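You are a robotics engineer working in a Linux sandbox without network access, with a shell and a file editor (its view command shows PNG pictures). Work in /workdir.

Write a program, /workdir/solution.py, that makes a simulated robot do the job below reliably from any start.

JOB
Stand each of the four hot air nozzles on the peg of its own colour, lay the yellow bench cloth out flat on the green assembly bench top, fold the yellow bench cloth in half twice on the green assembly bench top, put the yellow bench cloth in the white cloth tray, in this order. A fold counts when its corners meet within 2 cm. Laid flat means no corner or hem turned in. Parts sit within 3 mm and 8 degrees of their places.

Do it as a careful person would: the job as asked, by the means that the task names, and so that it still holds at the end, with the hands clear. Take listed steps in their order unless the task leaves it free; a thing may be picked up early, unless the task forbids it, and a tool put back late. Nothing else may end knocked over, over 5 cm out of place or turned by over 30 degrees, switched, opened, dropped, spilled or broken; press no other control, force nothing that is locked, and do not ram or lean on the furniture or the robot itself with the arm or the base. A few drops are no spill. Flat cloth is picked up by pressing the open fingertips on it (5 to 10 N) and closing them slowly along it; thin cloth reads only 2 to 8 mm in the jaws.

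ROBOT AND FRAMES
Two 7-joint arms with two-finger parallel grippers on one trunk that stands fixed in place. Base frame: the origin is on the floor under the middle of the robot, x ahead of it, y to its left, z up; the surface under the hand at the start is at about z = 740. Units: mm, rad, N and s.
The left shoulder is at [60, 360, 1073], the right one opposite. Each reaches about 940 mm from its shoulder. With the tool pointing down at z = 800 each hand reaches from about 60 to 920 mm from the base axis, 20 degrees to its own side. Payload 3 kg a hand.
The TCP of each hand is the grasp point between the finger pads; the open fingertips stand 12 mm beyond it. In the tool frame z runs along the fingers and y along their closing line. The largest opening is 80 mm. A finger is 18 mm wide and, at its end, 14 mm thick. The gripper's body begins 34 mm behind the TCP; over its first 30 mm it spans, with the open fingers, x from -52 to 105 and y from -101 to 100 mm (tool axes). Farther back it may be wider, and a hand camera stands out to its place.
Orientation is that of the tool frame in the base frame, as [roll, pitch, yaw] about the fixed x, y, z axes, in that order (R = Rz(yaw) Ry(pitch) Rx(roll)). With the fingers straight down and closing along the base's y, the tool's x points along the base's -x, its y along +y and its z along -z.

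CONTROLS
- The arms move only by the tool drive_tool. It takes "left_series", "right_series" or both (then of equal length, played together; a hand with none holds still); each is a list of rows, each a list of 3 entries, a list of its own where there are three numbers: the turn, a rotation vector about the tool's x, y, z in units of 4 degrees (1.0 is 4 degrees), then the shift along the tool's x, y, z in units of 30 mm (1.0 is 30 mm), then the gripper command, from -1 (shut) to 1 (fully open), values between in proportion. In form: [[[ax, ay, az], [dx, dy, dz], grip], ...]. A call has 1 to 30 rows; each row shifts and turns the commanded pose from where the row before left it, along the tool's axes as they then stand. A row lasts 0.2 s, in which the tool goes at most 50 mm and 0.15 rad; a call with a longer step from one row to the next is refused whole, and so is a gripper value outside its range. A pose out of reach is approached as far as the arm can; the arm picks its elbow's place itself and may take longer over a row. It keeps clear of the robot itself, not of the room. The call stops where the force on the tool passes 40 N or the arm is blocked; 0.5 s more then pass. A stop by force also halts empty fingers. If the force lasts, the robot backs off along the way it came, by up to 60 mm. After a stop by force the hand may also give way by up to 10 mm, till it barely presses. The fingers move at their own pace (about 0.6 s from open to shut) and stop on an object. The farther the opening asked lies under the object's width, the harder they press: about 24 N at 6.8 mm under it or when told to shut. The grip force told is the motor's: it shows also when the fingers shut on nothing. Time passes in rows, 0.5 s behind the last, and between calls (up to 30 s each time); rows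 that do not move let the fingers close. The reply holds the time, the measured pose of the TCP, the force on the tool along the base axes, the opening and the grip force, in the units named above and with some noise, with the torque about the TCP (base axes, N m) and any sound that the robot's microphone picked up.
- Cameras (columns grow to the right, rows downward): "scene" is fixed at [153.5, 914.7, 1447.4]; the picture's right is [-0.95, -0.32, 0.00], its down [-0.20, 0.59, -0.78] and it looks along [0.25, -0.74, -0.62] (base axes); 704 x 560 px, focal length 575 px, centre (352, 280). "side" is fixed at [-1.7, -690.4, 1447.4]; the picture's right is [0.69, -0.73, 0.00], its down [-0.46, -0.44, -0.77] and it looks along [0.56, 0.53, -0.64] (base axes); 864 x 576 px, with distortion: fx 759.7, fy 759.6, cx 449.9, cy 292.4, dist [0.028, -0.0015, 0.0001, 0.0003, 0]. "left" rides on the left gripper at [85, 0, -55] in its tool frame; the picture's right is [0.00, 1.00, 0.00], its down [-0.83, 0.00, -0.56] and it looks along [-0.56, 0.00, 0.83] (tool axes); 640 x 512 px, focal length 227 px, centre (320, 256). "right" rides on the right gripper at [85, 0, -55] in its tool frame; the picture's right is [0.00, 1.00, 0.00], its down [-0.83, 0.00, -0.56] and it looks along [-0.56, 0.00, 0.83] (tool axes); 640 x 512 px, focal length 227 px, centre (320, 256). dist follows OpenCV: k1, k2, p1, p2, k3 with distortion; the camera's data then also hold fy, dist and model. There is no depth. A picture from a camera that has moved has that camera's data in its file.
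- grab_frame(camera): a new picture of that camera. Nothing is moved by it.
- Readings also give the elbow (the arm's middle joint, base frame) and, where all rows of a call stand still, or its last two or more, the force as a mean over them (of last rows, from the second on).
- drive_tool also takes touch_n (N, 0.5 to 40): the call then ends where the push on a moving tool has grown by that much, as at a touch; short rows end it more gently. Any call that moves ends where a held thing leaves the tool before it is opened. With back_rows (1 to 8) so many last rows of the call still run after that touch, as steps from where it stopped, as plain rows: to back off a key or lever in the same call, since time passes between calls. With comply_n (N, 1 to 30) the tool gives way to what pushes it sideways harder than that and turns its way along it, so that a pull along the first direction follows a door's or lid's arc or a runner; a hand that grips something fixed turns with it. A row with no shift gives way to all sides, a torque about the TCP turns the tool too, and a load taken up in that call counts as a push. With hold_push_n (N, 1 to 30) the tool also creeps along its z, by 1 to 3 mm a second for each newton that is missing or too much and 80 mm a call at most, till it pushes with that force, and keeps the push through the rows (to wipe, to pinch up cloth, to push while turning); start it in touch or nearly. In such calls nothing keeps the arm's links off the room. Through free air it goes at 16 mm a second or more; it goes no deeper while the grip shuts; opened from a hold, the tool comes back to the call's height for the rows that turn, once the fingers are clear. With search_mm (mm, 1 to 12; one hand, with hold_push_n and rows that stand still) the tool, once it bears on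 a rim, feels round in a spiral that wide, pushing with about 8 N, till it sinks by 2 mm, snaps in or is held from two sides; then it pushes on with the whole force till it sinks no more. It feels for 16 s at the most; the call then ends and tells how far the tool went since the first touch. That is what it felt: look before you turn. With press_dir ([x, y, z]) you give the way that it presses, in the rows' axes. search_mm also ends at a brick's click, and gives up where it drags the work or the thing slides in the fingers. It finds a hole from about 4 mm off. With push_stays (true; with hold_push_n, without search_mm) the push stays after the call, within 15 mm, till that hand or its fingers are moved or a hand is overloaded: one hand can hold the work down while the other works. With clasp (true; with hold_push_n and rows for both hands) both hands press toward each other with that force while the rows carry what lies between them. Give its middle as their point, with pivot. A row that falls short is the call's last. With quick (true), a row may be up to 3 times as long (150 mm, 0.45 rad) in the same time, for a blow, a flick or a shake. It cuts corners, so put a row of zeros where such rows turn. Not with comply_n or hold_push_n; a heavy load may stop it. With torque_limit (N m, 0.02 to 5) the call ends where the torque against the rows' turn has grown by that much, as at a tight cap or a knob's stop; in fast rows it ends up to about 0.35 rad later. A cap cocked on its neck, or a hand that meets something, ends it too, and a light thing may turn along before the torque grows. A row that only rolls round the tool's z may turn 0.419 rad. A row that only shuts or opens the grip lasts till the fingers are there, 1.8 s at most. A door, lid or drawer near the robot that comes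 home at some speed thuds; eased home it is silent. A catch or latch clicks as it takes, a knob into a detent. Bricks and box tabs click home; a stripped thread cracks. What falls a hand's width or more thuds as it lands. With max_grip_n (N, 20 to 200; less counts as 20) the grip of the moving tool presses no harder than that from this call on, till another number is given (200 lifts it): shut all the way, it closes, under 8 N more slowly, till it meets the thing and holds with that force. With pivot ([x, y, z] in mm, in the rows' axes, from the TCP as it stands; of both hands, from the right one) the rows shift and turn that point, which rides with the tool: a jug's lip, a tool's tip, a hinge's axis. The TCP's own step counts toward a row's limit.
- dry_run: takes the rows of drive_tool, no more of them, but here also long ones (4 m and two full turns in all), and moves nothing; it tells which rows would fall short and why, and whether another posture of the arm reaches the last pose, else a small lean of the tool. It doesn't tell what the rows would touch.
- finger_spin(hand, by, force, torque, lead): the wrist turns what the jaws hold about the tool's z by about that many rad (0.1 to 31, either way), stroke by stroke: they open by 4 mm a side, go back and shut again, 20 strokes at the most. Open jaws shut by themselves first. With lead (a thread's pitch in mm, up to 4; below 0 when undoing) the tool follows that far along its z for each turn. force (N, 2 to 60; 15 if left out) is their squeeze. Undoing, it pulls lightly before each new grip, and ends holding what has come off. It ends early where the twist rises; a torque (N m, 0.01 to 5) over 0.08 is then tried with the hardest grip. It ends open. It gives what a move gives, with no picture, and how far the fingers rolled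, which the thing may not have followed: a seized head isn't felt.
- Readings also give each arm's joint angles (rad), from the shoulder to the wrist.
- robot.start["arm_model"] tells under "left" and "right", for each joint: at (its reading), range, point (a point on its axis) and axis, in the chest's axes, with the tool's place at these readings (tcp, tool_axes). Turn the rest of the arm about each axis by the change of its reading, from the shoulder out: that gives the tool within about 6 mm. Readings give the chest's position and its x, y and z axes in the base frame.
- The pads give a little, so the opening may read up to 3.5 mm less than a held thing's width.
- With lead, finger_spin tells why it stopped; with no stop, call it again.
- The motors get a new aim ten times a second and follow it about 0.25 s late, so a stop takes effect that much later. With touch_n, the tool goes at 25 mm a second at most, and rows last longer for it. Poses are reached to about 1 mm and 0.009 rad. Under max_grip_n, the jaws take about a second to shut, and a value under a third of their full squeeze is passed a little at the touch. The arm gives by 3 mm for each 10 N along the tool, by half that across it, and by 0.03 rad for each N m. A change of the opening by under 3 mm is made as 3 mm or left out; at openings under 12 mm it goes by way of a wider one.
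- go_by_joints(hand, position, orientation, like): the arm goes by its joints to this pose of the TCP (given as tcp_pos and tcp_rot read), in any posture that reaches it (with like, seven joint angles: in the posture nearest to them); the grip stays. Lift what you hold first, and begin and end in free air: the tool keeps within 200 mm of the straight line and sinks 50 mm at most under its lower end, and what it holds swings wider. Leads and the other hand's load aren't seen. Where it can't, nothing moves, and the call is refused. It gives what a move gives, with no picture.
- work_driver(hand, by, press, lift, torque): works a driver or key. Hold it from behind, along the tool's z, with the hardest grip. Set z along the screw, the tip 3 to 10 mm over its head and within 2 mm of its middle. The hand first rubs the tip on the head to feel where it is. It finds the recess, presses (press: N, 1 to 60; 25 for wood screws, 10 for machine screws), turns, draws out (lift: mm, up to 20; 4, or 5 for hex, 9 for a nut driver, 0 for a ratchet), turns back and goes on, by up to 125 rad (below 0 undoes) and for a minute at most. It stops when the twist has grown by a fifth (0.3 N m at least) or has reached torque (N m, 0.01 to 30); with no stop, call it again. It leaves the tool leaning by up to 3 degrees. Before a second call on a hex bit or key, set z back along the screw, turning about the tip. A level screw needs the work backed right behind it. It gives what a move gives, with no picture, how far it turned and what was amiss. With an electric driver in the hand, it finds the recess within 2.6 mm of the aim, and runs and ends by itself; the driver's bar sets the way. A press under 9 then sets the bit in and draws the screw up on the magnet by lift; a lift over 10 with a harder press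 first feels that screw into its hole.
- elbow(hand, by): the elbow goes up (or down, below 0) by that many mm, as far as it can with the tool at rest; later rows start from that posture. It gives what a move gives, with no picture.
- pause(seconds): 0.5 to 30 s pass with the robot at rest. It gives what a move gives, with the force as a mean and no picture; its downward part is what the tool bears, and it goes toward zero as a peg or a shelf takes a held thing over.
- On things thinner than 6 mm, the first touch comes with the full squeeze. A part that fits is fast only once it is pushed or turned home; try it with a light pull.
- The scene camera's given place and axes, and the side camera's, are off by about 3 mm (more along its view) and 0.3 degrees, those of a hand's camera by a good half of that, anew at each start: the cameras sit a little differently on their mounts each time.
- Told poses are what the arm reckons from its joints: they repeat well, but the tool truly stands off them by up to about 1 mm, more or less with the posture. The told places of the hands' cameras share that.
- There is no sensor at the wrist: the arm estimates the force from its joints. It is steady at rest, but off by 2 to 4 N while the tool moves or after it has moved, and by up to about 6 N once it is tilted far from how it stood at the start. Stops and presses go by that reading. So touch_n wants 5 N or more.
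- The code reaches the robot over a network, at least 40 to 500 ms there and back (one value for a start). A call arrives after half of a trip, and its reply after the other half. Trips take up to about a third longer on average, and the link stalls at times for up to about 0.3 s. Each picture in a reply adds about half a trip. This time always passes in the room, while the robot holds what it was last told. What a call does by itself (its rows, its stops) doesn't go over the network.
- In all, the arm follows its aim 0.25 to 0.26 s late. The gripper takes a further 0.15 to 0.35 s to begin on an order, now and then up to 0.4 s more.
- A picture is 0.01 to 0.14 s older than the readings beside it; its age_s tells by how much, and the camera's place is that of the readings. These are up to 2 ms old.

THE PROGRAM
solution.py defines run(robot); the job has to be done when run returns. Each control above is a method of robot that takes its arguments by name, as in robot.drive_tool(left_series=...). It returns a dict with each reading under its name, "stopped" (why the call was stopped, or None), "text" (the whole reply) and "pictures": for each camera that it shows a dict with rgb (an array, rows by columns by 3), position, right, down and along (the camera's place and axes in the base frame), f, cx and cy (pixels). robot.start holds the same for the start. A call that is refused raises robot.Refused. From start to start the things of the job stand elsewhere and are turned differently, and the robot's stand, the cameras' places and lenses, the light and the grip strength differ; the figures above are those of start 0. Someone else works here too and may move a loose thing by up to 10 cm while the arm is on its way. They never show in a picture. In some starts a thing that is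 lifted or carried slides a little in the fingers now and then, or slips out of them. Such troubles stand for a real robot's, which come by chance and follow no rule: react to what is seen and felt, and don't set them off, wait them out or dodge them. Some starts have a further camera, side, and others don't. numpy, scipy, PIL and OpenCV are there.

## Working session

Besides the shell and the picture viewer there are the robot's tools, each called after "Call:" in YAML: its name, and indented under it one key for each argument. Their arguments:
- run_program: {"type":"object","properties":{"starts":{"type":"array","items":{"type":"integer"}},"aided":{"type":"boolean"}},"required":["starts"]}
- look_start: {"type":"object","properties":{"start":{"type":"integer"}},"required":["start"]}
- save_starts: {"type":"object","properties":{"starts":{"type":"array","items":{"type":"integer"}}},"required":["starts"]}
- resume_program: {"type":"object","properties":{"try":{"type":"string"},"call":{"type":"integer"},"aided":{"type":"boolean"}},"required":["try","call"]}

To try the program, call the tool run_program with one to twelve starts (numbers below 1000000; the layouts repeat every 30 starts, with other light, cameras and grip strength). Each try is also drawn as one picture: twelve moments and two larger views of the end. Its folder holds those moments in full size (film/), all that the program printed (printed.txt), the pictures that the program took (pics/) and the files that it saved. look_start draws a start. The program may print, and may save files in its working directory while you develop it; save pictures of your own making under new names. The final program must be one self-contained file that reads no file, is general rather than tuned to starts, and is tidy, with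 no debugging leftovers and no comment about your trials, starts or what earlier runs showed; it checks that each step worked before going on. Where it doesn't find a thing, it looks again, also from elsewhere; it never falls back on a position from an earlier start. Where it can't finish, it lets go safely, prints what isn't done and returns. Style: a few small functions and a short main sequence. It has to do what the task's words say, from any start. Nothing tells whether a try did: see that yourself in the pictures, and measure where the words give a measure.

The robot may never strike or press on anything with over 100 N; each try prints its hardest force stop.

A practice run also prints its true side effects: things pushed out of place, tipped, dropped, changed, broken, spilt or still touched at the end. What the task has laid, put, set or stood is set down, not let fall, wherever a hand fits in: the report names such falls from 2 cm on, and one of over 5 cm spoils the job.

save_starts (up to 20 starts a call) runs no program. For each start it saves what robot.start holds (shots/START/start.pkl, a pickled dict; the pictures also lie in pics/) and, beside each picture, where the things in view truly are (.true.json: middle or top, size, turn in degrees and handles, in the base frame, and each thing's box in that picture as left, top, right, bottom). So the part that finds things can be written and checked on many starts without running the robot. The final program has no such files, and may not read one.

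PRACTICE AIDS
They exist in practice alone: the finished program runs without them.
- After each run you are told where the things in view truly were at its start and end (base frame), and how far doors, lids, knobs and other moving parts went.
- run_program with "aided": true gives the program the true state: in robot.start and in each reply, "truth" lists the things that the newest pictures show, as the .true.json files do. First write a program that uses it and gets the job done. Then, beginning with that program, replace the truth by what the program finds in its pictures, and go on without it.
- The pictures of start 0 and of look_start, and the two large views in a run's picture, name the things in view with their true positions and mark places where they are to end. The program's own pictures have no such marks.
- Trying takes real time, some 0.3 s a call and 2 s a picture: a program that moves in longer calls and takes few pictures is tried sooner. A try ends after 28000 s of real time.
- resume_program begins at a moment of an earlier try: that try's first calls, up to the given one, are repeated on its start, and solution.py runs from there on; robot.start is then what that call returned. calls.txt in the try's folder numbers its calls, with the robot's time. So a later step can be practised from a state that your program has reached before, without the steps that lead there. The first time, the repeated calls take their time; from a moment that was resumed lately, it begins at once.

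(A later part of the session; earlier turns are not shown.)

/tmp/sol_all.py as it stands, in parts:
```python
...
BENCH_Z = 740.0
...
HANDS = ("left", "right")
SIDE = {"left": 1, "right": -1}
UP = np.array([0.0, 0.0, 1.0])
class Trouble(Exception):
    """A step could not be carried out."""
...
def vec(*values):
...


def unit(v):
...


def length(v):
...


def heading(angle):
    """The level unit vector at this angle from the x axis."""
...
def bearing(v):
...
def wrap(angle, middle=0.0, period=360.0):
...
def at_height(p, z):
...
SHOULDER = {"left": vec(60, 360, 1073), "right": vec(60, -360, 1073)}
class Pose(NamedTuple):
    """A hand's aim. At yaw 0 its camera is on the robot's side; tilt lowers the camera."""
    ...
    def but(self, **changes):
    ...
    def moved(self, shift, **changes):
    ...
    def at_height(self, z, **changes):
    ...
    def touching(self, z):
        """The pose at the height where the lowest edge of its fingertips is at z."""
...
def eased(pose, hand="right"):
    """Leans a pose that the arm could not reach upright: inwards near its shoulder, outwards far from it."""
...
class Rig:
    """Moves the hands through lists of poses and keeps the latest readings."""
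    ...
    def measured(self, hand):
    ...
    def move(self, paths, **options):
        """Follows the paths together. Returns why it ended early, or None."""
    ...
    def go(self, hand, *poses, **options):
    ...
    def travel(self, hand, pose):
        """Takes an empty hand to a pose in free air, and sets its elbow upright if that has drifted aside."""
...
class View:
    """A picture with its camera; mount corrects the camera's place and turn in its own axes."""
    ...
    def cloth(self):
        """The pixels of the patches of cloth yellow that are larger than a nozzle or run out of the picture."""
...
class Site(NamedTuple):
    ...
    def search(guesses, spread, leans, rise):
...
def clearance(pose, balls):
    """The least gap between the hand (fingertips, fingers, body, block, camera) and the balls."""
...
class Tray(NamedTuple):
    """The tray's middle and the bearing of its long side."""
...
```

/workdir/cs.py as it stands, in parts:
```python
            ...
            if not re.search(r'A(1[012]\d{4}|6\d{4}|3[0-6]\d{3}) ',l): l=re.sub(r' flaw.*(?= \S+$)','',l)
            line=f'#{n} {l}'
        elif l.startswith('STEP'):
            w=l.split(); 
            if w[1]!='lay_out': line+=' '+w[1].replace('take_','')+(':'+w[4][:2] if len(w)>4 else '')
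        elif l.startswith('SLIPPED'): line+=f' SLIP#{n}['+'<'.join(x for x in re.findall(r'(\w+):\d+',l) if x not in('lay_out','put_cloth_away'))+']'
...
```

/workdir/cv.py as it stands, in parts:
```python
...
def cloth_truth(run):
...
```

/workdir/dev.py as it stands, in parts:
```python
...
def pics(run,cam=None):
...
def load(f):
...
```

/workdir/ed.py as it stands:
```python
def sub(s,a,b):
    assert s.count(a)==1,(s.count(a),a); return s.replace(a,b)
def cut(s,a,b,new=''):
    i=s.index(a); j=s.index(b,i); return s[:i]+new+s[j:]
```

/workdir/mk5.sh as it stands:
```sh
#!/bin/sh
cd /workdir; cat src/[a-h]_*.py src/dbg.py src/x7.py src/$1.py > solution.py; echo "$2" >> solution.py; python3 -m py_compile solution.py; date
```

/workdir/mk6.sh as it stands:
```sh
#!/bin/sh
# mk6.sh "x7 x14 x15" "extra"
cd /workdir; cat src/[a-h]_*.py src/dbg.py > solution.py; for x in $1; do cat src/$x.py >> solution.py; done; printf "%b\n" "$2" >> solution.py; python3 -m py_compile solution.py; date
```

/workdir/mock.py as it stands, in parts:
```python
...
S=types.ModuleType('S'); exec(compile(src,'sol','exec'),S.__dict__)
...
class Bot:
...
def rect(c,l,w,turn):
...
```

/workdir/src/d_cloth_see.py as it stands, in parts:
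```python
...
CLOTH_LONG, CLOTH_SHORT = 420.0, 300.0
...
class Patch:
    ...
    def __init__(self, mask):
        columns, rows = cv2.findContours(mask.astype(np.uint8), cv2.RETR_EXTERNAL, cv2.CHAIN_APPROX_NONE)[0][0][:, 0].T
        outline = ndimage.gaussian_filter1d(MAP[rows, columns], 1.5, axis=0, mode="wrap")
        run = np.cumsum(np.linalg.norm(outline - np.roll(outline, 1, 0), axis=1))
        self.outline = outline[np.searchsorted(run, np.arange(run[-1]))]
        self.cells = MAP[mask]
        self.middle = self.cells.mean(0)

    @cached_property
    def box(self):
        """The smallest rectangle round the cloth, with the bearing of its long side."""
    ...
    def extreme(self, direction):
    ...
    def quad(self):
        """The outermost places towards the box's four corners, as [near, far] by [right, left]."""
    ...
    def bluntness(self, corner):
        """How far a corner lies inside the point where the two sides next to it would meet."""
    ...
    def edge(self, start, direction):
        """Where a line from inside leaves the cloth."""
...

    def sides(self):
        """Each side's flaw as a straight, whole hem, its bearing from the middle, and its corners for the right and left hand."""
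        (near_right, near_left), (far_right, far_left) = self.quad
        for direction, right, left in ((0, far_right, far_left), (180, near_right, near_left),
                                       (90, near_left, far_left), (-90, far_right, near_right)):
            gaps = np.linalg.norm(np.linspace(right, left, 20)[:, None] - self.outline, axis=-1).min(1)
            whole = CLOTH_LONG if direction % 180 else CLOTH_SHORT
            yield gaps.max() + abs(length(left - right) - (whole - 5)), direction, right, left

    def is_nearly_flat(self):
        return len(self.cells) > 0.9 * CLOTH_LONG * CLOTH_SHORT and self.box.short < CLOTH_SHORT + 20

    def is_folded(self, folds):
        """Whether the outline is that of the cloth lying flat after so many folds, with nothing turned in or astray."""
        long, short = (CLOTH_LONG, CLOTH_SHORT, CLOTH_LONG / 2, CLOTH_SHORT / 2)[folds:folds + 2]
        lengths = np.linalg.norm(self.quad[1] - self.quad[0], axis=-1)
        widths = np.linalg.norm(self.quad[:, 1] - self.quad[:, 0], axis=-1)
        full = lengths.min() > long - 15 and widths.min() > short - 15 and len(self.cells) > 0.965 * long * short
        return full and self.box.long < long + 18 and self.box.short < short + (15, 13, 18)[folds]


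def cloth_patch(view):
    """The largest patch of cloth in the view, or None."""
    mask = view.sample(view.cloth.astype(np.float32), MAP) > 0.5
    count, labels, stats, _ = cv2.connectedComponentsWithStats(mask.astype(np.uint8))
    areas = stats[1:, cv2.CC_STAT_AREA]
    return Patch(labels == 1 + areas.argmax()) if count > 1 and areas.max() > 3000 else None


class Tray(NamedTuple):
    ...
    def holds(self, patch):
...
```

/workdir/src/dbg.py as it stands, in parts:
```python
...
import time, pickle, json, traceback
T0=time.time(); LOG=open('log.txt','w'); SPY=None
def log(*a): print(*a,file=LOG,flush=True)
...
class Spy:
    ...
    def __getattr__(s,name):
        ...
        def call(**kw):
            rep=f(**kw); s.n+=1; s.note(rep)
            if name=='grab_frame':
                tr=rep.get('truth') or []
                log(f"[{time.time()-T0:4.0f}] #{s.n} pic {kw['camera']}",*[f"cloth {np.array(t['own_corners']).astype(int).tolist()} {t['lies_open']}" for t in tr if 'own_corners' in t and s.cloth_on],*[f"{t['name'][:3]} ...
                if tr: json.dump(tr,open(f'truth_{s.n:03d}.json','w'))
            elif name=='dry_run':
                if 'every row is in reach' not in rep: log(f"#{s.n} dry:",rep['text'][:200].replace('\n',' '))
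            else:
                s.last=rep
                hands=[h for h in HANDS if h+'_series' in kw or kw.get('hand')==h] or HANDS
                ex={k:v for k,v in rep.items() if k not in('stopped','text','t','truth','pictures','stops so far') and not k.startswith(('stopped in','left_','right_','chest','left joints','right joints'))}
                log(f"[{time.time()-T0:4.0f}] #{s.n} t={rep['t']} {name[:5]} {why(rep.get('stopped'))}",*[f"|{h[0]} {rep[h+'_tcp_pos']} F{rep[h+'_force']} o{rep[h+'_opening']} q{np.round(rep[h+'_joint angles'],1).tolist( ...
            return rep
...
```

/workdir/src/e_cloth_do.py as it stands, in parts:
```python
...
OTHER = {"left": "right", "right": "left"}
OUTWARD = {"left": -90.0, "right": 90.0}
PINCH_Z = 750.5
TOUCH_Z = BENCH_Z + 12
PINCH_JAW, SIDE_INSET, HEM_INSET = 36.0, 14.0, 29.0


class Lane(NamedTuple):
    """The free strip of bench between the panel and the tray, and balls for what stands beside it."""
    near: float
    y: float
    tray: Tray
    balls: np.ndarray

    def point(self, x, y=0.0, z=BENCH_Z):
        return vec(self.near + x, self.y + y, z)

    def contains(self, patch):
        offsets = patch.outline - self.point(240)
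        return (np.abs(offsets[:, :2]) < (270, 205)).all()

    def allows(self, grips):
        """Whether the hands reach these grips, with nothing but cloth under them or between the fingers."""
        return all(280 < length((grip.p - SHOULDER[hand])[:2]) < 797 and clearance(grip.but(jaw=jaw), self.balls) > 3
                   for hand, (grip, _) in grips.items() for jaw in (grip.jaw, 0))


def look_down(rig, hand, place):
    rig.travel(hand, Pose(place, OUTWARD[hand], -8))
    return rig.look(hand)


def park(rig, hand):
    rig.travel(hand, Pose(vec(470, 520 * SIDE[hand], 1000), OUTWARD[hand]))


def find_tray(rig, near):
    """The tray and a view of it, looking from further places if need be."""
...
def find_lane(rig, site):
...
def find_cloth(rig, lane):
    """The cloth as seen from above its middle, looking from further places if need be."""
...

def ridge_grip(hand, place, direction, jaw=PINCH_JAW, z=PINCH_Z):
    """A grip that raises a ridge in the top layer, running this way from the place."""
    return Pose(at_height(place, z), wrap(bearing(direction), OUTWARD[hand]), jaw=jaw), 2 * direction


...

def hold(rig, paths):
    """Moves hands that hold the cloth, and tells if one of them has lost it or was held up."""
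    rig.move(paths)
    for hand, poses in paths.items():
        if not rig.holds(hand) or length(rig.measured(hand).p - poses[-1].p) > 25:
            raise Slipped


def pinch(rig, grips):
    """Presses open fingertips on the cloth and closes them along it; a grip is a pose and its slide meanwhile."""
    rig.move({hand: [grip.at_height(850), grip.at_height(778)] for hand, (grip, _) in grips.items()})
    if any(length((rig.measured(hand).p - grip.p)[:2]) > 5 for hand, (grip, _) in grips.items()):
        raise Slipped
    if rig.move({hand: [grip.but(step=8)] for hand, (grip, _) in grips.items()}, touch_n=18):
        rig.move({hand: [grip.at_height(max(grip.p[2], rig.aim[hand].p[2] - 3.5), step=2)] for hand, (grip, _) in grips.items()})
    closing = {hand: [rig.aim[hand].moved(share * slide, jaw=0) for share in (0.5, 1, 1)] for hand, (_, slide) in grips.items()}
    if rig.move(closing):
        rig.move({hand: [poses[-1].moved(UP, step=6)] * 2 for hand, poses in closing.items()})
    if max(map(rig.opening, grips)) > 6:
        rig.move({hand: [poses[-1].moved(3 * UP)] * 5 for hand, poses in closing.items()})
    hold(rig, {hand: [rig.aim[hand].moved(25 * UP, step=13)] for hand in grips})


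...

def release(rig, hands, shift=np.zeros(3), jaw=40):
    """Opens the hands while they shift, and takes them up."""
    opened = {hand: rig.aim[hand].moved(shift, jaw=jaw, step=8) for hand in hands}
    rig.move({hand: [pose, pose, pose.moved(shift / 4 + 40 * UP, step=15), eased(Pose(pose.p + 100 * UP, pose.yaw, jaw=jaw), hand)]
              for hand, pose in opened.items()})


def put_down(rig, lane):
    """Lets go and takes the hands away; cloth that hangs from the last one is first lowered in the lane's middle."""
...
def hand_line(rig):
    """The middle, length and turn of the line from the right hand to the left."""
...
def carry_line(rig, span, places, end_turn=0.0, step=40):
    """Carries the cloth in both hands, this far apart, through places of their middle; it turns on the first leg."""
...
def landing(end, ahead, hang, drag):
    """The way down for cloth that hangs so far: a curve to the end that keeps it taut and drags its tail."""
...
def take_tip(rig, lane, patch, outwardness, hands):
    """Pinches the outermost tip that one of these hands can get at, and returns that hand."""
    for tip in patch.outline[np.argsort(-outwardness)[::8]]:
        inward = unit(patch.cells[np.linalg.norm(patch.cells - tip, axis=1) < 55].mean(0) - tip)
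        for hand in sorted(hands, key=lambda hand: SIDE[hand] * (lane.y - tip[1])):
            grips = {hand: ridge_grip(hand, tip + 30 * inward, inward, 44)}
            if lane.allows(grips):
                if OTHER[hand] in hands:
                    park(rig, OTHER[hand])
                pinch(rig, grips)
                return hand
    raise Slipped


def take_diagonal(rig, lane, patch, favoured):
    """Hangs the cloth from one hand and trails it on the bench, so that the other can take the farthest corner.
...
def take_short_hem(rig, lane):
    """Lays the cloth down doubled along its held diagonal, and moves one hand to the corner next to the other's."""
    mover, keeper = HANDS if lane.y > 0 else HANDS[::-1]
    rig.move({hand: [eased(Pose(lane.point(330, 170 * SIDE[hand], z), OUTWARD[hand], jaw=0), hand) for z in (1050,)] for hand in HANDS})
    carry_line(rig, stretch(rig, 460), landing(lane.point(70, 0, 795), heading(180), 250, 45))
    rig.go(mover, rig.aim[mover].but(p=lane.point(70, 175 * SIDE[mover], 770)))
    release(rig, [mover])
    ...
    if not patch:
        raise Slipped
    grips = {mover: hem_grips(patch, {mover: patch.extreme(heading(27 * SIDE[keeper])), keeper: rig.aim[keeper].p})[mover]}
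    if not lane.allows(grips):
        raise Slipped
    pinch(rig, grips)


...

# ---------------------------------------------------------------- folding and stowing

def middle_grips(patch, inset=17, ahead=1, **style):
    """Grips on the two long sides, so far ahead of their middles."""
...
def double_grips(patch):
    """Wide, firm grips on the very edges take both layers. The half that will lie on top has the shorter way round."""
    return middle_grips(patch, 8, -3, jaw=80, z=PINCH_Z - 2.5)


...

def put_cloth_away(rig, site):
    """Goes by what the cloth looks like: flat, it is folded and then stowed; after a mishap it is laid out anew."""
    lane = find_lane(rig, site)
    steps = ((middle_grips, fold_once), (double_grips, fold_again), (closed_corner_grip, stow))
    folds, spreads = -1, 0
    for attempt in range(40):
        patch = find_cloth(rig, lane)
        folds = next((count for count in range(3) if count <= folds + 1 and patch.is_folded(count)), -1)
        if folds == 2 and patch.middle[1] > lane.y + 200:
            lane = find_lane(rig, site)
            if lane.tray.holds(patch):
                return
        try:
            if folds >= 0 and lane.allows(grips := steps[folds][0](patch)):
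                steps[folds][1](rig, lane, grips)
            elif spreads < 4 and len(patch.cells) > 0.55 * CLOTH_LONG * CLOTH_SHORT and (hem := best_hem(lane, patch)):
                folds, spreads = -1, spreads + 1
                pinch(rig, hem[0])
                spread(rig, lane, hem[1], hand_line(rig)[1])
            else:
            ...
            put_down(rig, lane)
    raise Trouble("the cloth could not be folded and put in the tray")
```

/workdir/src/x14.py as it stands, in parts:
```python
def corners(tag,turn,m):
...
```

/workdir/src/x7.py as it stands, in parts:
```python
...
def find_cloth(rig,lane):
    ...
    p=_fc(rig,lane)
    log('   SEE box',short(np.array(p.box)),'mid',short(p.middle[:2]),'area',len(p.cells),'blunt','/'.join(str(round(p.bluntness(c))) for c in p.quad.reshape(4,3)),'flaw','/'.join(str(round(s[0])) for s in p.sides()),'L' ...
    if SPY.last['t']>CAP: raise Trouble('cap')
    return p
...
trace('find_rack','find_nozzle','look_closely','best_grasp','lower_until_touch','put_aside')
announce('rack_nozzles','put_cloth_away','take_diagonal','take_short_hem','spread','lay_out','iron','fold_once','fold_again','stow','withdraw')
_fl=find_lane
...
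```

```bash
cd /workdir && cp src/e_cloth_do.py src/old/e_cloth_do_060.py && cp src/d_cloth_see.py src/old/d_cloth_see_060.py && python3 - <<'EOF'
from ed import *
s=open('src/d_cloth_see.py').read()
s=cut(s,'    def sides(self):','    def is_folded','''    def sides(self):
        """Each side's flaw as a straight, whole hem, its bearing from the middle, and its ends for the right and left hand."""
        (near_right, near_left), (far_right, far_left) = self.quad
        for direction, right, left in ((0, far_right, far_left), (180, near_right, near_left),
                                       (90, near_left, far_left), (-90, far_right, near_right)):
            gaps = np.linalg.norm(np.linspace(right, left, 20)[:, None] - self.outline, axis=-1).min(1)
            whole = CLOTH_LONG if direction % 180 else CLOTH_SHORT
            out = heading(self.box.turn + direction)
            ends = [end + 0.7 * np.clip(self.bluntness(end) - 3, 0, 20) * out for end in (right, left)]
            yield gaps.max() + abs(length(left - right) - (whole - 5)), direction, *ends

    def flaps(self):
        """Where something may be turned in: the edge, the way out there and the flap's depth."""
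        for turn, whole, count in ((self.box.turn, CLOTH_LONG, 2), (self.box.turn + 90, CLOTH_SHORT, 3)):
            way, offsets = heading(turn), self.cells @ heading(turn + 90)
            for offset in np.linspace(offsets.min() + 32, offsets.max() - 32, count):
                strip = self.cells[np.abs(offsets - offset) < 1]
                first, last = strip[np.argsort(strip @ way)[[0, -1]]]
                if length(last - first) < whole - 15:
                    yield from ((first, -way, 26), (last, way, 26))
        for corner, angle in zip(self.quad.reshape(4, 3), (-135, 135, -45, 45)):
            if 9 < self.bluntness(corner) < 50:
                yield corner, heading(self.box.turn + angle), max(self.bluntness(corner), 18)

    def is_flat(self):
        return self.is_folded(0) and not any(self.flaps()) and all(flaw < 18 for flaw, *_ in self.sides())

''')
s=sub(s,'''        self.middle = self.cells.mean(0)
''','''        self.middle = self.cells.mean(0)
        self.share = len(self.cells) / (CLOTH_LONG * CLOTH_SHORT)
''')
s=sub(s,"len(self.cells) > 0.965 * long * short","self.share > 0.965 / 2 ** folds")
open('src/d_cloth_see.py','w').write(s)

s=open('src/e_cloth_do.py').read()
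s=cut(s,'PINCH_Z = ','class Lane','''TOUCH_Z = BENCH_Z + 12
SIDE_INSET, HEM_INSET = 14.0, 29.0


class Grip(NamedTuple):
    """Where a hand pinches, how it slides as it closes, and how hard it presses."""
    pose: Pose
    slide: np.ndarray
    push: float = 7.0


''')
s=cut(s,'    def contains','def look_down','''    def allows(self, hand, pose):
        """Whether the hand reaches this grip, with nothing but cloth under it or between its fingers."""
        in_reach = 280 < length((pose.p - SHOULDER[hand])[:2]) < 797
        return in_reach and all(clearance(pose.but(jaw=jaw), self.balls) > 3 for jaw in (pose.jaw, 0))

    def fit(self, grips):
        """The grips, tilted where a camera has to clear something, or None if one of them cannot be taken."""
        fitted = {hand: grip._replace(pose=grip.pose.but(tilt=tilt)) for hand, grip in grips.items()
                  for tilt in (-20, -10, 0) if self.allows(hand, grip.pose.but(tilt=tilt))}
        return fitted if len(fitted) == len(grips) else None


''')
s=cut(s,'def ridge_grip','def hold(','''def ridge_grip(hand, place, direction, jaw=36, push=7):
    """A grip that raises a ridge in the top layer, running this way from the place."""
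    return Grip(Pose(at_height(place, TOUCH_Z), wrap(bearing(direction), OUTWARD[hand]), jaw=jaw), 2 * direction, push)


def hem_grips(patch, corners):
    """Grips just inside the two corners of a hem. They raise a ridge along it."""
    along = unit(at_height(corners["left"] - corners["right"], 0))
    inward = np.cross(UP, along) * np.sign(np.cross(along, patch.middle - corners["left"])[2])
    grips = {hand: ridge_grip(hand, corner + HEM_INSET * inward - SIDE[hand] * SIDE_INSET * along, -SIDE[hand] * along)
             for hand, corner in corners.items()}
    return {hand: grip._replace(pose=grip.pose.but(yaw=wrap(grip.pose.yaw, OUTWARD[hand] / 2, 180))) for hand, grip in grips.items()}


def edge_grip(edge, inward, depth, yaw):
    """A grip on all layers: one finger stays so deep on the cloth while the other pushes its edge up."""
    yaw, jaw = wrap(bearing(inward) - 90, yaw, 180), depth + 10
    pose = Pose(at_height(edge + (depth - jaw / 2) * inward, TOUCH_Z), yaw, roll=2 * inward @ heading(yaw + 90), jaw=jaw)
    return Grip(pose, (jaw / 2 - 2) * inward, 20)


''')
s=cut(s,'def pinch(','def release(','''def hover(rig, poses):
    """Brings the hands just over these poses, and aims on from where they truly are."""
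    rig.move({hand: [pose.at_height(850), pose.at_height(780)] for hand, pose in poses.items()})
    rig.aim |= {hand: rig.measured(hand) for hand in poses}
    if any(length((rig.aim[hand].p - pose.p)[:2]) > 8 for hand, pose in poses.items()):
        raise Slipped


def pinch(rig, grips):
    """Presses open fingertips on the cloth, closes them along it and lifts what they have."""
    hover(rig, {hand: grip.pose for hand, grip in grips.items()})
    rig.move({hand: [grip.pose.at_height(760, step=8)] for hand, grip in grips.items()}, touch_n=12)
    rig.move({hand: [rig.aim[hand]] * 5 + [rig.aim[hand].moved(share * grip.slide, jaw=0) for share in (0.5, 1, 1)]
              for hand, grip in grips.items()}, hold_push_n=max(grip.push for grip in grips.values()))
    if max(map(rig.opening, grips)) > 6 or any(rig.aim[hand].jaw for hand in grips):
        rig.move({hand: [rig.aim[hand].moved(3 * UP, jaw=0)] * 5 for hand in grips})
    hold(rig, {hand: [rig.aim[hand].moved(25 * UP, step=13)] for hand in grips})
    rig.aim |= {hand: rig.measured(hand) for hand in grips}


''')
s=sub(s,'''            grips = {hand: ridge_grip(hand, tip + 30 * inward, inward, 44)}
            if lane.allows(grips):
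''','''            if grips := lane.fit({hand: ridge_grip(hand, tip + 30 * inward, inward, 44)}):
''')
s=sub(s,'''    rig.move({hand: [eased(Pose(lane.point(330, 170 * SIDE[hand], z), OUTWARD[hand], jaw=0), hand) for z in (1050,)] for hand in HANDS})
''','''    rig.move({hand: [eased(Pose(lane.point(330, 170 * SIDE[hand], 1050), OUTWARD[hand], jaw=0), hand)] for hand in HANDS})
''')
s=cut(s,'    grips = {mover: hem_grips','# ---------------------------------------------------------------- folding','''    corners = {mover: patch.extreme(heading(27 * SIDE[keeper])), keeper: rig.aim[keeper].p}
    grips = lane.fit({mover: hem_grips(patch, corners)[mover]})
    if not grips:
        raise Slipped
    pinch(rig, grips)


def best_hem(lane, patch, last):
    """Grips on the neatest side that the hands can take, rather not one parallel to the last, and its bearing."""
    for flaw, direction, right, left in sorted(patch.sides(), key=lambda side: side[0] + 25 * ((side[1] - last) % 180 == 0)):
        if flaw < 60 and abs(patch.box.turn) < 40 and (grips := lane.fit(hem_grips(patch, {"left": left, "right": right}))):
            return grips, direction
    return None


def spread(rig, lane, direction, span):
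    """Lifts the cloth by its held hem and draws it out this way along the lane, the other face up."""
    middle, _, turn = hand_line(rig)
    ahead, end_turn = heading(direction), direction if direction % 180 else 0
    hang = (CLOTH_SHORT if direction % 180 else CLOTH_LONG) - HEM_INSET
    places = landing(lane.point(217, 0, 766) + ((hang - HEM_INSET) / 2 - 20) * ahead, ahead, hang, 25)
    carry_line(rig, span, [at_height(middle, 850)], turn)
    carry_line(rig, span, [places[0] + 40 * ahead - 20 * UP, *places], end_turn)
    release(rig, HANDS, 15 * ahead, 50)


def sweep_open(rig, lane, edge, way, depth):
    """Skims shut fingertips out over the cloth; they catch a flap that lies on top, raise it and lay it down outside."""
    hand = "left" if edge[1] > lane.y else "right"
    profile = ((-depth - 28, 0), (4 - depth, 0), (14 - depth, 0.4), (6, 0.4), (depth, 0), (depth + 14, 0))
    for yaw in (45, 0, 90, -45, -90):
        path = [eased(Pose(edge + (out - 11) * way, -SIDE[hand] * yaw, jaw=0, step=8), hand).touching(BENCH_Z + 4 + rise * depth)
                for out, rise in profile]
        if all(clearance(pose, lane.balls) > 1 for pose in path):
            park(rig, OTHER[hand])
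            hover(rig, {hand: path[0].but(step=45)})
            rig.go(hand, *path, path[-1].moved(25 * UP, step=13), eased(Pose(path[-1].p + 100 * UP, path[-1].yaw, jaw=0), hand))
            return


def open_flaps(rig, lane, held):
    """Opens the hem that was held, then whatever else is turned over, for as long as that helps. Returns the cloth."""
    patch = find_cloth(rig, lane)
    flaps = [(edge, way, depth) for edge, way, depth in patch.flaps() if way @ heading(held) > 0.9]
    for _ in range(4):
        for flap in flaps:
            sweep_open(rig, lane, *flap)
        before, patch = patch, find_cloth(rig, lane) if flaps else patch
        gain, flaps = patch.share - before.share if flaps else 1, list(patch.flaps())
        if gain < 0.002 or patch.share < 0.87 or not 0 < len(flaps) < 7:
            break
    return patch


def lay_flat(rig, lane, patch):
    """Spreads the cloth by one side after another until it lies flat; a heap has to yield a short hem first."""
    held, spreads = 180, 0
    for attempt in range(24):
        if patch.is_flat() and lane.fit(middle_grips(patch)):
            return patch
        try:
            if spreads < 5 and patch.share > 0.55 and (hem := best_hem(lane, patch, held)):
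                held, spreads = wrap(hem[1] + 180), spreads + 1
                pinch(rig, hem[0])
                spread(rig, lane, held, hand_line(rig)[1] + 3)
            else:
                held, spreads = 180, 0
                take_diagonal(rig, lane, patch, min(attempt, 1) * 0.3 * heading(137 * attempt))
                take_short_hem(rig, lane)
                spread(rig, lane, held, np.clip(hand_line(rig)[1], 200, 255))
            patch = open_flaps(rig, lane, held)
        except Slipped:
            put_down(rig, lane)
            patch = find_cloth(rig, lane)
    raise Trouble("the cloth could not be laid flat")


''')
s=sub(s,"jaw=80, z=PINCH_Z - 2.5)","jaw=80, push=20)")
s=cut(s,'def put_cloth_away','    raise Trouble("the cloth could not be folded','''def put_cloth_away(rig, site):
    """Goes by what the cloth looks like: flat, it is folded and then stowed; after a mishap it is laid out anew."""
    lane = find_lane(rig, site)
    steps = ((middle_grips, fold_once), (double_grips, fold_again), (closed_corner_grip, stow))
    folds = -1
    for _ in range(24):
        patch = find_cloth(rig, lane)
        folds = next((count for count in (1, 2) if count <= folds + 1 and patch.is_folded(count)), 0)
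        if folds == 2 and patch.middle[1] > lane.y + 200:
            lane = find_lane(rig, site)
            if lane.tray.holds(patch):
                return
        if not folds or not lane.fit(steps[folds][0](patch)):
            folds, patch = 0, lay_flat(rig, lane, patch)
        try:
            steps[folds][1](rig, lane, lane.fit(steps[folds][0](patch)))
        except Slipped:
            put_down(rig, lane)
''')
s=sub(s,'''def park(rig, hand):
    rig.travel(hand, Pose(vec(470, 520 * SIDE[hand], 1000), OUTWARD[hand]))
''','''def park(rig, hand):
    place = vec(470, 520 * SIDE[hand], 1000)
    if length(rig.aim[hand].p - place) > 10:
        rig.travel(hand, Pose(place, OUTWARD[hand]))
''')
open('src/e_cloth_do.py','w').write(s)
s=open('src/x7.py').read()
s=sub(s,"'lay_out','iron',","'sweep_open',")
s=sub(s,"[i for i in range(3) if p.is_folded(i)]","[i for i in range(3) if p.is_folded(i)],'FLAT'*p.is_flat()")
open('src/x7.py','w').write(s)
s=open('cs.py').read()
s=sub(s,"if w[1]!='lay_out': line+=' '+w[1].replace('take_','')+(':'+w[4][:2] if len(w)>4 else '')","line+=' '+w[1].replace('take_','').replace('sweep_open','s')+(':'+w[4].split('.')[0] if len(w)>4 else '')+('/'+w[5][:3] if w[1]=='spread' and len(w)>5 else '')")
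s=sub(s,"l=re.sub(r' flaw.*(?= \\S+$)','',l)","l=re.sub(r' blunt.*(?= \\S+$)','',l)")
s=sub(s,"            line=f'#{n} {l}'","            if not re.search(r'A(12[1-9]\\d{3}|6\\d{4}|3[0-6]\\d{3}) ',l): l=re.sub(r' L \\[.*(?= \\S+$)','',l)\n            if not re.search(r'A1[012]\\d{4} ',l): l=re.sub(r' blunt \\S+ flaw \\S+','',l)\n            line=f'#{n} {l}'")
open('cs.py','w').write(s)
EOF
cat > src/x26.py <<'EOF'
def experiment(rig,lane,patch):
    lay_flat(rig,lane,patch)
EOF
./mk6.sh "x7 x14" "CAP=400; NOZ=False"; python3 - <<'EOF'
import sys; sys.path.insert(0,'/workdir')
from cv import *
import importlib, solution as Q
for run,n in (('058_start12',9),('058_start12',20),('051_start10',42),('051_start10',89),('051_start22',91),('051_start4',99),('051_start20',117),('051_start4',8)):
    ct=cloth_truth(run)
    for f,(m,T,op) in zip(pics(run)[-len(ct):],ct):
        if m==n:
            p=Q.cloth_patch(Q.View(load(f))); print(run,n,p.is_flat(),[(e[:2].round().tolist(),round(Q.bearing(w)),round(d)) for e,w,d in p.flaps()])
EOF
```

```text
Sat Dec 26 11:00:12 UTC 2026
058_start12 9 False [([404.0, -95.0], -178, 26), ([792.0, -82.0], 2, 26), ([401.0, 145.0], -178, 26), ([790.0, 157.0], 2, 26), ([769.0, 179.0], 47, 19)]
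058_start12 20 True []
051_start10 42 False [([637.0, 16.0], 176, 26), ([781.0, 6.0], -4, 26), ([743.0, -224.0], -94, 26), ([762.0, 31.0], 86, 26), ([565.0, -204.0], -94, 26), ([582.0, 9.0], 86, 26), ([388.0, -188.0], -94, 26), ([403.0, -13.0], 86, 26), ([376.0, -19.0], 131, 18)]
051_start10 89 False [([351.0, -185.0], 175, 26), ([751.0, -218.0], -5, 26), ([357.0, -209.0], -140, 18)]
051_start22 91 False [([763.0, -169.0], -42, 21)]
051_start4 99 True []
051_start20 117 True []
051_start4 8 False [([533.0, 128.0], 103, 26), ([573.0, -43.0], -77, 26), ([597.0, 173.0], 103, 26), ([642.0, -15.0], -77, 26), ([543.0, -25.0], -167, 26), ([665.0, 3.0], 13, 26), ([519.0, 49.0], -167, 26), ([646.0, 78.0], 13, 26), ([535.0, 133.0], -167, 26), ([607.0, 151.0], 13, 26)]
```

Call:
run_program:
  starts: [4,10,20,22]
  aided: true

```text
start 4: the program ran to its end; ended at 14 s after 8 calls; force stops 0; side effects: none; picture: runs/061_start4/film.png
truly, at the start (base frame, mm): fine nozzle middle [450.0, -312.0, 769.0], turned 57.0 degrees; small nozzle middle [501.0, -231.0, 769.0], turned -90.0 degrees; medium nozzle middle [444.0, -229.0, 769.0], turned -38.0 degrees; wide nozzle middle [501.0, -277.0, 769.0], turned -90.0 degrees; yellow bench cloth middle [578.0, 43.0, 763.0], its own corners [[631.0, 69.0, 741.0], [668.0, -5.0, 752.0], [537.0, -43.0, 741.0], [605.0, 163.0, 768.0]], 16% lying open; green assembly bench top top [700.0, 60.0, 740.0], turned -90.0 degrees; white cloth tray top [583.0, 383.0, 744.0], turned 98.0 degrees; nozzle panel middle [535.0, -300.0, 744.0], turned -90.0 degrees; nozzle rack middle [585.0, -300.0, 760.0], turned -90.0 degrees; cloth tray middle [583.0, 383.0, 755.0], turned -82.0 degrees
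truly, at the end (base frame, mm): fine nozzle middle [450.0, -312.0, 769.0], turned 57.0 degrees; small nozzle middle [501.0, -231.0, 769.0], turned -90.0 degrees; medium nozzle middle [444.0, -229.0, 769.0], turned -38.0 degrees; wide nozzle middle [501.0, -277.0, 769.0], turned -90.0 degrees; yellow bench cloth middle [578.0, 43.0, 763.0], its own corners [[631.0, 69.0, 741.0], [668.0, -5.0, 752.0], [537.0, -43.0, 741.0], [605.0, 163.0, 768.0]], 16% lying open; green assembly bench top top [700.0, 60.0, 740.0], turned -90.0 degrees; white cloth tray top [583.0, 383.0, 744.0], turned 98.0 degrees; nozzle panel middle [535.0, -300.0, 744.0], turned -90.0 degrees; nozzle rack middle [585.0, -300.0, 760.0], turned -90.0 degrees
                                                                                                                                                                                                                                                                                                                          ~~~~~~^~~~~~~~~~~~
TypeError: can't multiply sequence by non-int of type 'numpy.bool'

start 10: the program ran to its end; ended at 16 s after 10 calls; force stops 0; side effects: none; picture: runs/061_start10/film.png
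truly, at the start (base frame, mm): fine nozzle middle [294.0, -461.0, 752.0], turned 77.0 degrees; small nozzle middle [391.0, -372.0, 769.0], turned -23.0 degrees; medium nozzle middle [292.0, -423.0, 751.0], turned 76.0 degrees; wide nozzle middle [294.0, -312.0, 752.0], turned -87.0 degrees; yellow bench cloth middle [445.0, -10.0, 760.0], its own corners [[499.0, 23.0, 741.0], [549.0, -42.0, 751.0], [413.0, -92.0, 741.0], [452.0, 122.0, 743.0]], 18% lying open; green assembly bench top top [600.0, -40.0, 740.0], turned -90.0 degrees; white cloth tray top [469.0, 277.0, 744.0], turned 76.0 degrees; nozzle rack middle [485.0, -400.0, 760.0], turned -90.0 degrees; nozzle panel middle [435.0, -400.0, 744.0], turned -90.0 degrees; cloth tray middle [469.0, 277.0, 755.0], turned -104.0 degrees
truly, at the end (base frame, mm): fine nozzle middle [294.0, -461.0, 752.0], turned 77.0 degrees; small nozzle middle [391.0, -372.0, 769.0], turned -23.0 degrees; medium nozzle middle [292.0, -423.0, 751.0], turned 76.0 degrees; wide nozzle middle [294.0, -312.0, 752.0], turned -87.0 degrees; yellow bench cloth middle [445.0, -10.0, 760.0], its own corners [[499.0, 23.0, 741.0], [549.0, -42.0, 751.0], [413.0, -92.0, 741.0], [452.0, 122.0, 743.0]], 18% lying open; green assembly bench top top [600.0, -40.0, 740.0], turned -90.0 degrees; white cloth tray top [469.0, 277.0, 744.0], turned 76.0 degrees; nozzle rack middle [485.0, -400.0, 760.0], turned -90.0 degrees; nozzle panel middle [435.0, -400.0, 744.0], turned -90.0 degrees
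                                                                                                                                                                                                                                                                                                                          ~~~~~~^~~~~~~~~~~~
TypeError: can't multiply sequence by non-int of type 'numpy.bool'

start 20: the program ran to its end; ended at 12 s after 8 calls; force stops 0; side effects: none; picture: runs/061_start20/film.png
truly, at the start (base frame, mm): fine nozzle middle [448.0, -238.0, 769.0], turned -4.0 degrees; small nozzle middle [531.0, -234.0, 769.0], turned -81.0 degrees; medium nozzle middle [493.0, -369.0, 769.0], turned -90.0 degrees; wide nozzle middle [475.0, -317.0, 769.0], turned -32.0 degrees; yellow bench cloth middle [526.0, 84.0, 765.0], its own corners [[595.0, 126.0, 741.0], [606.0, 48.0, 748.0], [467.0, 32.0, 757.0], [581.0, 192.0, 741.0]], 17% lying open; green assembly bench top top [700.0, 60.0, 740.0], turned -90.0 degrees; white cloth tray top [556.0, 372.0, 744.0], turned 106.0 degrees; nozzle rack middle [585.0, -300.0, 760.0], turned -90.0 degrees; nozzle panel middle [535.0, -300.0, 744.0], turned -90.0 degrees; cloth tray middle [556.0, 372.0, 755.0], turned -74.0 degrees
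truly, at the end (base frame, mm): fine nozzle middle [448.0, -238.0, 769.0], turned -4.0 degrees; small nozzle middle [531.0, -234.0, 769.0], turned -81.0 degrees; medium nozzle middle [493.0, -369.0, 769.0], turned -90.0 degrees; wide nozzle middle [475.0, -317.0, 769.0], turned -32.0 degrees; yellow bench cloth middle [526.0, 84.0, 765.0], its own corners [[595.0, 126.0, 741.0], [606.0, 48.0, 748.0], [467.0, 32.0, 757.0], [581.0, 192.0, 741.0]], 17% lying open; green assembly bench top top [700.0, 60.0, 740.0], turned -90.0 degrees; white cloth tray top [556.0, 372.0, 744.0], turned 106.0 degrees; nozzle panel middle [535.0, -300.0, 744.0], turned -90.0 degrees; nozzle rack middle [585.0, -300.0, 760.0], turned -90.0 degrees
                                                                                                                                                                                                                                                                                                                          ~~~~~~^~~~~~~~~~~~
TypeError: can't multiply sequence by non-int of type 'numpy.bool'

start 22: the program ran to its end; ended at 15 s after 8 calls; force stops 0; side effects: none; picture: runs/061_start22/film.png
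truly, at the start (base frame, mm): fine nozzle middle [348.0, -468.0, 769.0], turned 41.0 degrees; small nozzle middle [350.0, -329.0, 769.0], turned 89.0 degrees; medium nozzle middle [415.0, -548.0, 751.0], turned 57.0 degrees; wide nozzle middle [357.0, -404.0, 769.0], turned -88.0 degrees; yellow bench cloth middle [523.0, -31.0, 765.0], its own corners [[579.0, 5.0, 742.0], [605.0, -72.0, 751.0], [465.0, -65.0, 761.0], [568.0, 78.0, 741.0]], 16% lying open; green assembly bench top top [600.0, -40.0, 740.0], turned -90.0 degrees; white cloth tray top [527.0, 290.0, 744.0], turned 83.0 degrees; nozzle rack middle [485.0, -400.0, 760.0], turned -90.0 degrees; nozzle panel middle [435.0, -400.0, 744.0], turned -90.0 degrees; cloth tray middle [527.0, 290.0, 755.0], turned -97.0 degrees
truly, at the end (base frame, mm): fine nozzle middle [348.0, -468.0, 769.0], turned 41.0 degrees; small nozzle middle [350.0, -329.0, 769.0], turned 89.0 degrees; medium nozzle middle [415.0, -548.0, 751.0], turned 57.0 degrees; wide nozzle middle [357.0, -404.0, 769.0], turned -88.0 degrees; yellow bench cloth middle [523.0, -31.0, 765.0], its own corners [[579.0, 5.0, 742.0], [605.0, -72.0, 751.0], [465.0, -65.0, 761.0], [568.0, 78.0, 741.0]], 16% lying open; green assembly bench top top [600.0, -40.0, 740.0], turned -90.0 degrees; white cloth tray top [527.0, 290.0, 744.0], turned 83.0 degrees; nozzle rack middle [485.0, -400.0, 760.0], turned -90.0 degrees; nozzle panel middle [435.0, -400.0, 744.0], turned -90.0 degrees
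                                                                                                                                                                                                                                                                                                                          ~~~~~~^~~~~~~~~~~~
TypeError: can't multiply sequence by non-int of type 'numpy.bool'
```

```bash
cd /workdir; python3 cs.py '061*' | cut -c1-260
```

```text
== 061_start10
 put_cloth_away lane (350,-75.3,Tray(469.3,276.2,-13.9)) Traceback (most recent call last):
   [  22] #10 pic left clot
== 061_start20
 put_cloth_away lane (371.0,20.0,Tray(555.5,372.3,16.5)) Traceback (most recent call last):
   [  18] #8 pic left cloth
== 061_start22
 put_cloth_away lane (350,-63.3,Tray(525.3,290.7,-7.8)) Traceback (most recent call last):
   [  19] #8 pic left cloth
== 061_start4
 put_cloth_away lane (373.0,34.2,Tray(584.0,383.7,7.9)) Traceback (most recent call last):
   [  17] #8 pic left cloth
```

```bash
cd /workdir && sed -i "s/'FLAT'\*p.is_flat()/'FLAT'*int(p.is_flat())/" src/x7.py && cat mock.py | head -60; cat mock2.py | head -40
```

```text
# offline smoke test of the cloth steps with a perfect robot and synthetic patches
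from dev import *
import types
src=''.join(open(f).read() for f in sorted(glob.glob('src/[a-h]_*.py')))
S=types.ModuleType('S'); exec(compile(src,'sol','exec'),S.__dict__)
from scipy.spatial.transform import Rotation as R
class Bot:
    class Refused(Exception): pass
    def __init__(s):
        s.st={'left':[np.array([606,211,995.]),S.FINGERS_DOWN.copy()],'right':[np.array([570,-272,1051.]),S.FINGERS_DOWN.copy()]}; s.start=s.rep(); s.rows=0; s.far={}
    def rep(s):
        d={'stopped':None}
        for h,(p,A) in s.st.items(): d.update({h+'_tcp_pos':p.tolist(),h+'_tcp_rot':R.from_matrix(A).as_euler('xyz').tolist(),h+'_opening':4,h+'_joint angles':[0]*7})
        return d
    def drive_tool(s,**k):
        for h in S.HANDS:
            for t,d,g in k.get(h+'_series',[]):
                p,A=s.st[h]; assert np.linalg.norm(d)*30<=50 and np.radians(np.linalg.norm(t)*4)<=.15,(t,d)
                s.st[h]=[p+A@np.array(d)*30,A@R.from_rotvec(np.array(t)*4,degrees=True).as_matrix()]
                p,A=s.st[h]; w=p-210*A[:,2]; s.far[h]=max(s.far.get(h,0),np.linalg.norm((p-S.SHOULDER[h])[:2]))
        s.rows+=len(k.get('left_series') or k['right_series'])+2.5
        return s.rep()
def rect(c,l,w,turn):
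    o=S.MAP-S.vec(*c,742); return S.Patch((abs(o@S.heading(turn))<l/2)&(abs(o@S.heading(turn+90))<w/2))
if __name__=='__main__':
  for near,y,tray in ((372,32,S.Tray(619,380,-3)),(350,-62,S.Tray(470,275,19)),(380,100,S.Tray(682,450,-19)),(380,-62,S.Tray(682,280,19))):
    b=Bot(); rig=S.Rig(b); lane=S.Lane(near,y,tray,np.array([[0,0,-999,1.]])); S.find_tray=lambda r,n:(tray,None)
    for k,(c,l,w,t) in enumerate((((near+215,y),420,300,0),((near+190,y-20),310,215,33),((near+125,y-60),218,158,123))):
        p=rect(c,l,w,t); g,f=((S.middle_grips,S.fold_once),(S.end_grips,S.fold_again),(S.closed_corner_grip,S.stow))[k]
        b.far={}; b.rows=0; grips=g(p); f(rig,lane,p,grips)
        print(near,y,f.__name__,[p.is_folded(i) for i in range(3)],lane.allows(grips),{h:(np.round(q.p[:2]).tolist(),round(q.yaw)) for h,(q,_) in grips.items()},{h:round(v) for h,v in b.far.items()},b.rows*.2)
    p=rect((near+215,y),420,300,0); b.far={}; print(S.short_hem_grips(p) is not None,lane.contains(p)); S.lay_out(rig,lane,p,S.UP); S.smooth(rig,lane,p); print(b.far); S.cloth_patch=lambda v:rect((near+230,y),480,60,38); rig.look=lambda h:None; b.far={}; S.take_diagonal(rig,lane,rect((near+200,y+50),200,150,20),S.UP); S.cloth_patch=lambda v:rect((near+200,y),300,200,90); S.take_short_hem(rig,lane); print(b.far); S.put_down(rig,lane); S.withdraw(rig)
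from mock import *
for near,y,tray in ((374,20,S.Tray(619,380,-3)),(350,-77,S.Tray(470,275,19)),(372,78,S.Tray(682,450,-19)),(374,-62,S.Tray(682,280,19))):
    b=Bot(); rig=S.Rig(b); lane=S.Lane(near,y,tray,np.array([[0,0,-999,1.]])); S.find_tray=lambda r,n:(tray,None)
    p=rect((near+212,y),420,300,0)
    for fl,d,r,l in p.sides():
        g=S.inset(S.hem_grips({'left':l,'right':r}),p); b.far={}; b.rows=0
        S.pinch(rig,g); S.spread(rig,lane,d,S.hand_line(rig)[1])
        print(near,y,d,round(fl),lane.allows(g),{h[0]:(np.round(q.p[:2]).tolist(),round(q.yaw),np.round(rig.aim[h].p[:2]).tolist(),round(rig.aim[h].yaw)) for h,(q,_) in g.items()},{h[0]:round(v) for h,v in b.far.items()},round(b.rows*.2))
    for k,(c,l,w,t) in enumerate((((near+215,y),420,300,0),((near+190,y-20),310,215,33),((near+240,y-10),218,158,123))):
        p=rect(c,l,w,t); g,f=((S.middle_grips,S.fold_once),(S.double_grips,S.fold_again),(S.closed_corner_grip,S.stow))[k]
        b.far={}; grips=g(p); f(rig,lane,grips); print(f.__name__,lane.allows(grips),{h[0]:round(v) for h,v in b.far.items()},end='; ')
    S.cloth_patch=lambda v:rect((near+230,y),480,60,38); rig.look=lambda h:None; b.far={}
    try: S.take_diagonal(rig,lane,rect((near+200,y+50),200,150,20),S.UP)
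    except S.Slipped: print('slip')
    S.cloth_patch=lambda v:rect((near+200,y),300,200,90); S.take_short_hem(rig,lane); S.spread(rig,lane,0,200); print({h:round(rig.aim[h].yaw) for h in S.HANDS})
```

```bash
cd /workdir && cat > mock2.py <<'EOF'
from mock import *
exec(open('src/dbg.py').read().replace("open('log.txt','w')","open('/tmp/log.txt','w')"),S.__dict__)
for x in sys.argv[1:]: exec(open(f'src/{x}.py').read(),S.__dict__)
for near,y,tray in ((374,20,S.Tray(619,380,-3)),(350,-77,S.Tray(470,275,19)),(372,78,S.Tray(682,450,-19))):
    b=Bot(); b.start['t']=0; S.SPY=types.SimpleNamespace(last={'t':0},n=0,truth={'yellow bench cloth':{'own_corners':[[0,0,0]]*4}}); rig=S.Rig(b); lane=S.Lane(near,y,tray,np.array([[0,0,-999,1.]])); S.find_tray=lambda r,n:(tray,None); rig.look=lambda h:None
    p=rect((near+212,y),420,300,0)
    for fl,d,r,l in p.sides():
        g=lane.fit(S.hem_grips(p,{'left':l,'right':r})); b.far={}; b.rows=0
        if not g: print(near,y,d,'no'); continue
        S.pinch(rig,g); S.spread(rig,lane,S.wrap(d+180),S.hand_line(rig)[1]); a={h[0]:(np.round(q.pose.p[:2]).tolist(),round(q.pose.yaw),np.round(rig.aim[h].p[:2]).tolist(),round(rig.aim[h].yaw)) for h,q in g.items()}
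        S.cloth_patch=lambda v:rect((near+212,y),420-30*(d%180==0),300-30*(d%180!=0),0); t=b.rows
        S.open_flaps(rig,lane,S.wrap(d+180))
        print(near,y,d,round(fl),a,{h[0]:round(v) for h,v in b.far.items()},round(t*.2),round(b.rows*.2))
    for k,(c,l,w,t) in enumerate((((near+215,y),420,300,0),((near+190,y-20),310,215,33),((near+240,y-10),218,158,123))):
        p=rect(c,l,w,t); g,f=((S.middle_grips,S.fold_once),(S.double_grips,S.fold_again),(S.closed_corner_grip,S.stow))[k]
        b.far={}; grips=lane.fit(g(p)); f(rig,lane,grips); print(f.__name__,{h[0]:round(v) for h,v in b.far.items()},end='; ')
    S.cloth_patch=lambda v:rect((near+230,y),480,60,38); b.far={}
    try: S.take_diagonal(rig,lane,rect((near+200,y+50),200,150,20),S.UP)
    except S.Slipped: print('slip')
    S.cloth_patch=lambda v:rect((near+200,y),300,200,90); S.take_short_hem(rig,lane); S.spread(rig,lane,180,200); print({h:round(rig.aim[h].yaw) for h in S.HANDS})
    S.find_lane=lambda *a:lane; S.cloth_patch=lambda v:rect((near+212,y),420,300,0)
    try: S.put_cloth_away(rig,None)
    except S.Trouble as e: print(e)
EOF
python3 mock2.py x7 x14 && ./mk6.sh "x7 x14" "CAP=400; NOZ=False"
```

```text
374 20 0 2 {'l': ([765.0, 154.0], -90, [415.0, 152.0], -90), 'r': ([765.0, -114.0], 90, [415.0, -112.0], 90)} {'l': 833, 'r': 844} 17 44
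374 20 180 2 {'l': ([407.0, 154.0], -90, [767.0, 152.0], -90), 'r': ([407.0, -114.0], 90, [767.0, -112.0], 90)} {'l': 781, 'r': 794} 16 45
374 20 90 2 {'l': ([780.0, 139.0], 0, [783.0, -96.0], 0), 'r': ([392.0, 139.0], 0, [399.0, -96.0], 0)} {'l': 857, 'r': 769} 16 52
374 20 -90 2 {'l': ([392.0, -99.0], 0, [399.0, 136.0], 0), 'r': ([780.0, -99.0], 0, [783.0, 136.0], 0)} {'l': 753, 'r': 879} 16 45
g {'l': 834, 'r': 586}; g {'l': 656, 'r': 804}; stow {'l': 785}; {'left': 83, 'right': 154}
the cloth could not be folded and put in the tray
350 -77 0 2 {'l': ([741.0, 57.0], -90, [391.0, 55.0], -90), 'r': ([741.0, -211.0], 90, [391.0, -209.0], 90)} {'l': 840, 'r': 797} 17 44
350 -77 180 2 {'l': ([383.0, 57.0], -90, [743.0, 55.0], -90), 'r': ([383.0, -211.0], 90, [743.0, -209.0], 90)} {'l': 792, 'r': 744} 16 45
350 -77 90 2 {'l': ([756.0, 42.0], 0, [759.0, -193.0], 0), 'r': ([368.0, 42.0], 0, [375.0, -193.0], 0)} {'l': 894, 'r': 712} 16 52
350 -77 -90 2 {'l': ([368.0, -196.0], 0, [375.0, 39.0], 0), 'r': ([756.0, -196.0], 0, [759.0, 39.0], 0)} {'l': 772, 'r': 807} 15 45
g {'l': 871, 'r': 529}; g {'l': 670, 'r': 744}; stow {'l': 746}; {'left': -154, 'right': -83}
the cloth could not be folded and put in the tray
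372 78 0 2 {'l': ([763.0, 212.0], -90, [413.0, 210.0], -90), 'r': ([763.0, -56.0], 90, [413.0, -54.0], 90)} {'l': 818, 'r': 860} 17 44
372 78 180 2 {'l': ([405.0, 212.0], -90, [765.0, 210.0], -90), 'r': ([405.0, -56.0], 90, [765.0, -54.0], 90)} {'l': 765, 'r': 813} 16 46
372 78 90 2 {'l': ([778.0, 197.0], 0, [781.0, -38.0], 0), 'r': ([390.0, 197.0], 0, [397.0, -38.0], 0)} {'l': 825, 'r': 792} 16 52
372 78 -90 2 {'l': ([390.0, -41.0], 0, [397.0, 194.0], 0), 'r': ([778.0, -41.0], 0, [781.0, 194.0], 0)} {'l': 733, 'r': 912} 16 46
g {'l': 803, 'r': 611}; g {'l': 639, 'r': 829}; stow {'l': 759}; {'left': 83, 'right': 154}
the cloth could not be folded and put in the tray
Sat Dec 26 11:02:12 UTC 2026
```

```bash
cd /workdir && python3 - <<'EOF'
from ed import *
s=open('src/e_cloth_do.py').read()
s=cut(s,'def hem_grips','def edge_grip','''def hem_grips(patch, corners):
    """Grips just inside the two corners of a hem. They raise a ridge along it."""
    line = at_height(corners["left"] - corners["right"], 0)
    along, grips = unit(line), {}
    inward = np.cross(UP, along) * np.sign(np.cross(along, patch.middle - corners["left"])[2])
    for hand, corner in corners.items():
        grip = ridge_grip(hand, corner + HEM_INSET * inward - SIDE[hand] * SIDE_INSET * along, -SIDE[hand] * along)
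        grips[hand] = grip._replace(pose=grip.pose.but(yaw=wrap(grip.pose.yaw, 0, 180))) if length(line) > 340 else grip
    return grips


''')
open('src/e_cloth_do.py','w').write(s)
EOF
python3 mock2.py x7 x14 | grep stow && ./mk6.sh "x7 x14" "CAP=400; NOZ=False"
```

```text
g {'l': 834, 'r': 586}; g {'l': 656, 'r': 804}; stow {'l': 785}; {'left': -97, 'right': 154}
g {'l': 871, 'r': 529}; g {'l': 670, 'r': 744}; stow {'l': 746}; {'left': -154, 'right': 97}
g {'l': 803, 'r': 611}; g {'l': 639, 'r': 829}; stow {'l': 759}; {'left': -97, 'right': 154}
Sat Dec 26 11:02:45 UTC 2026
```

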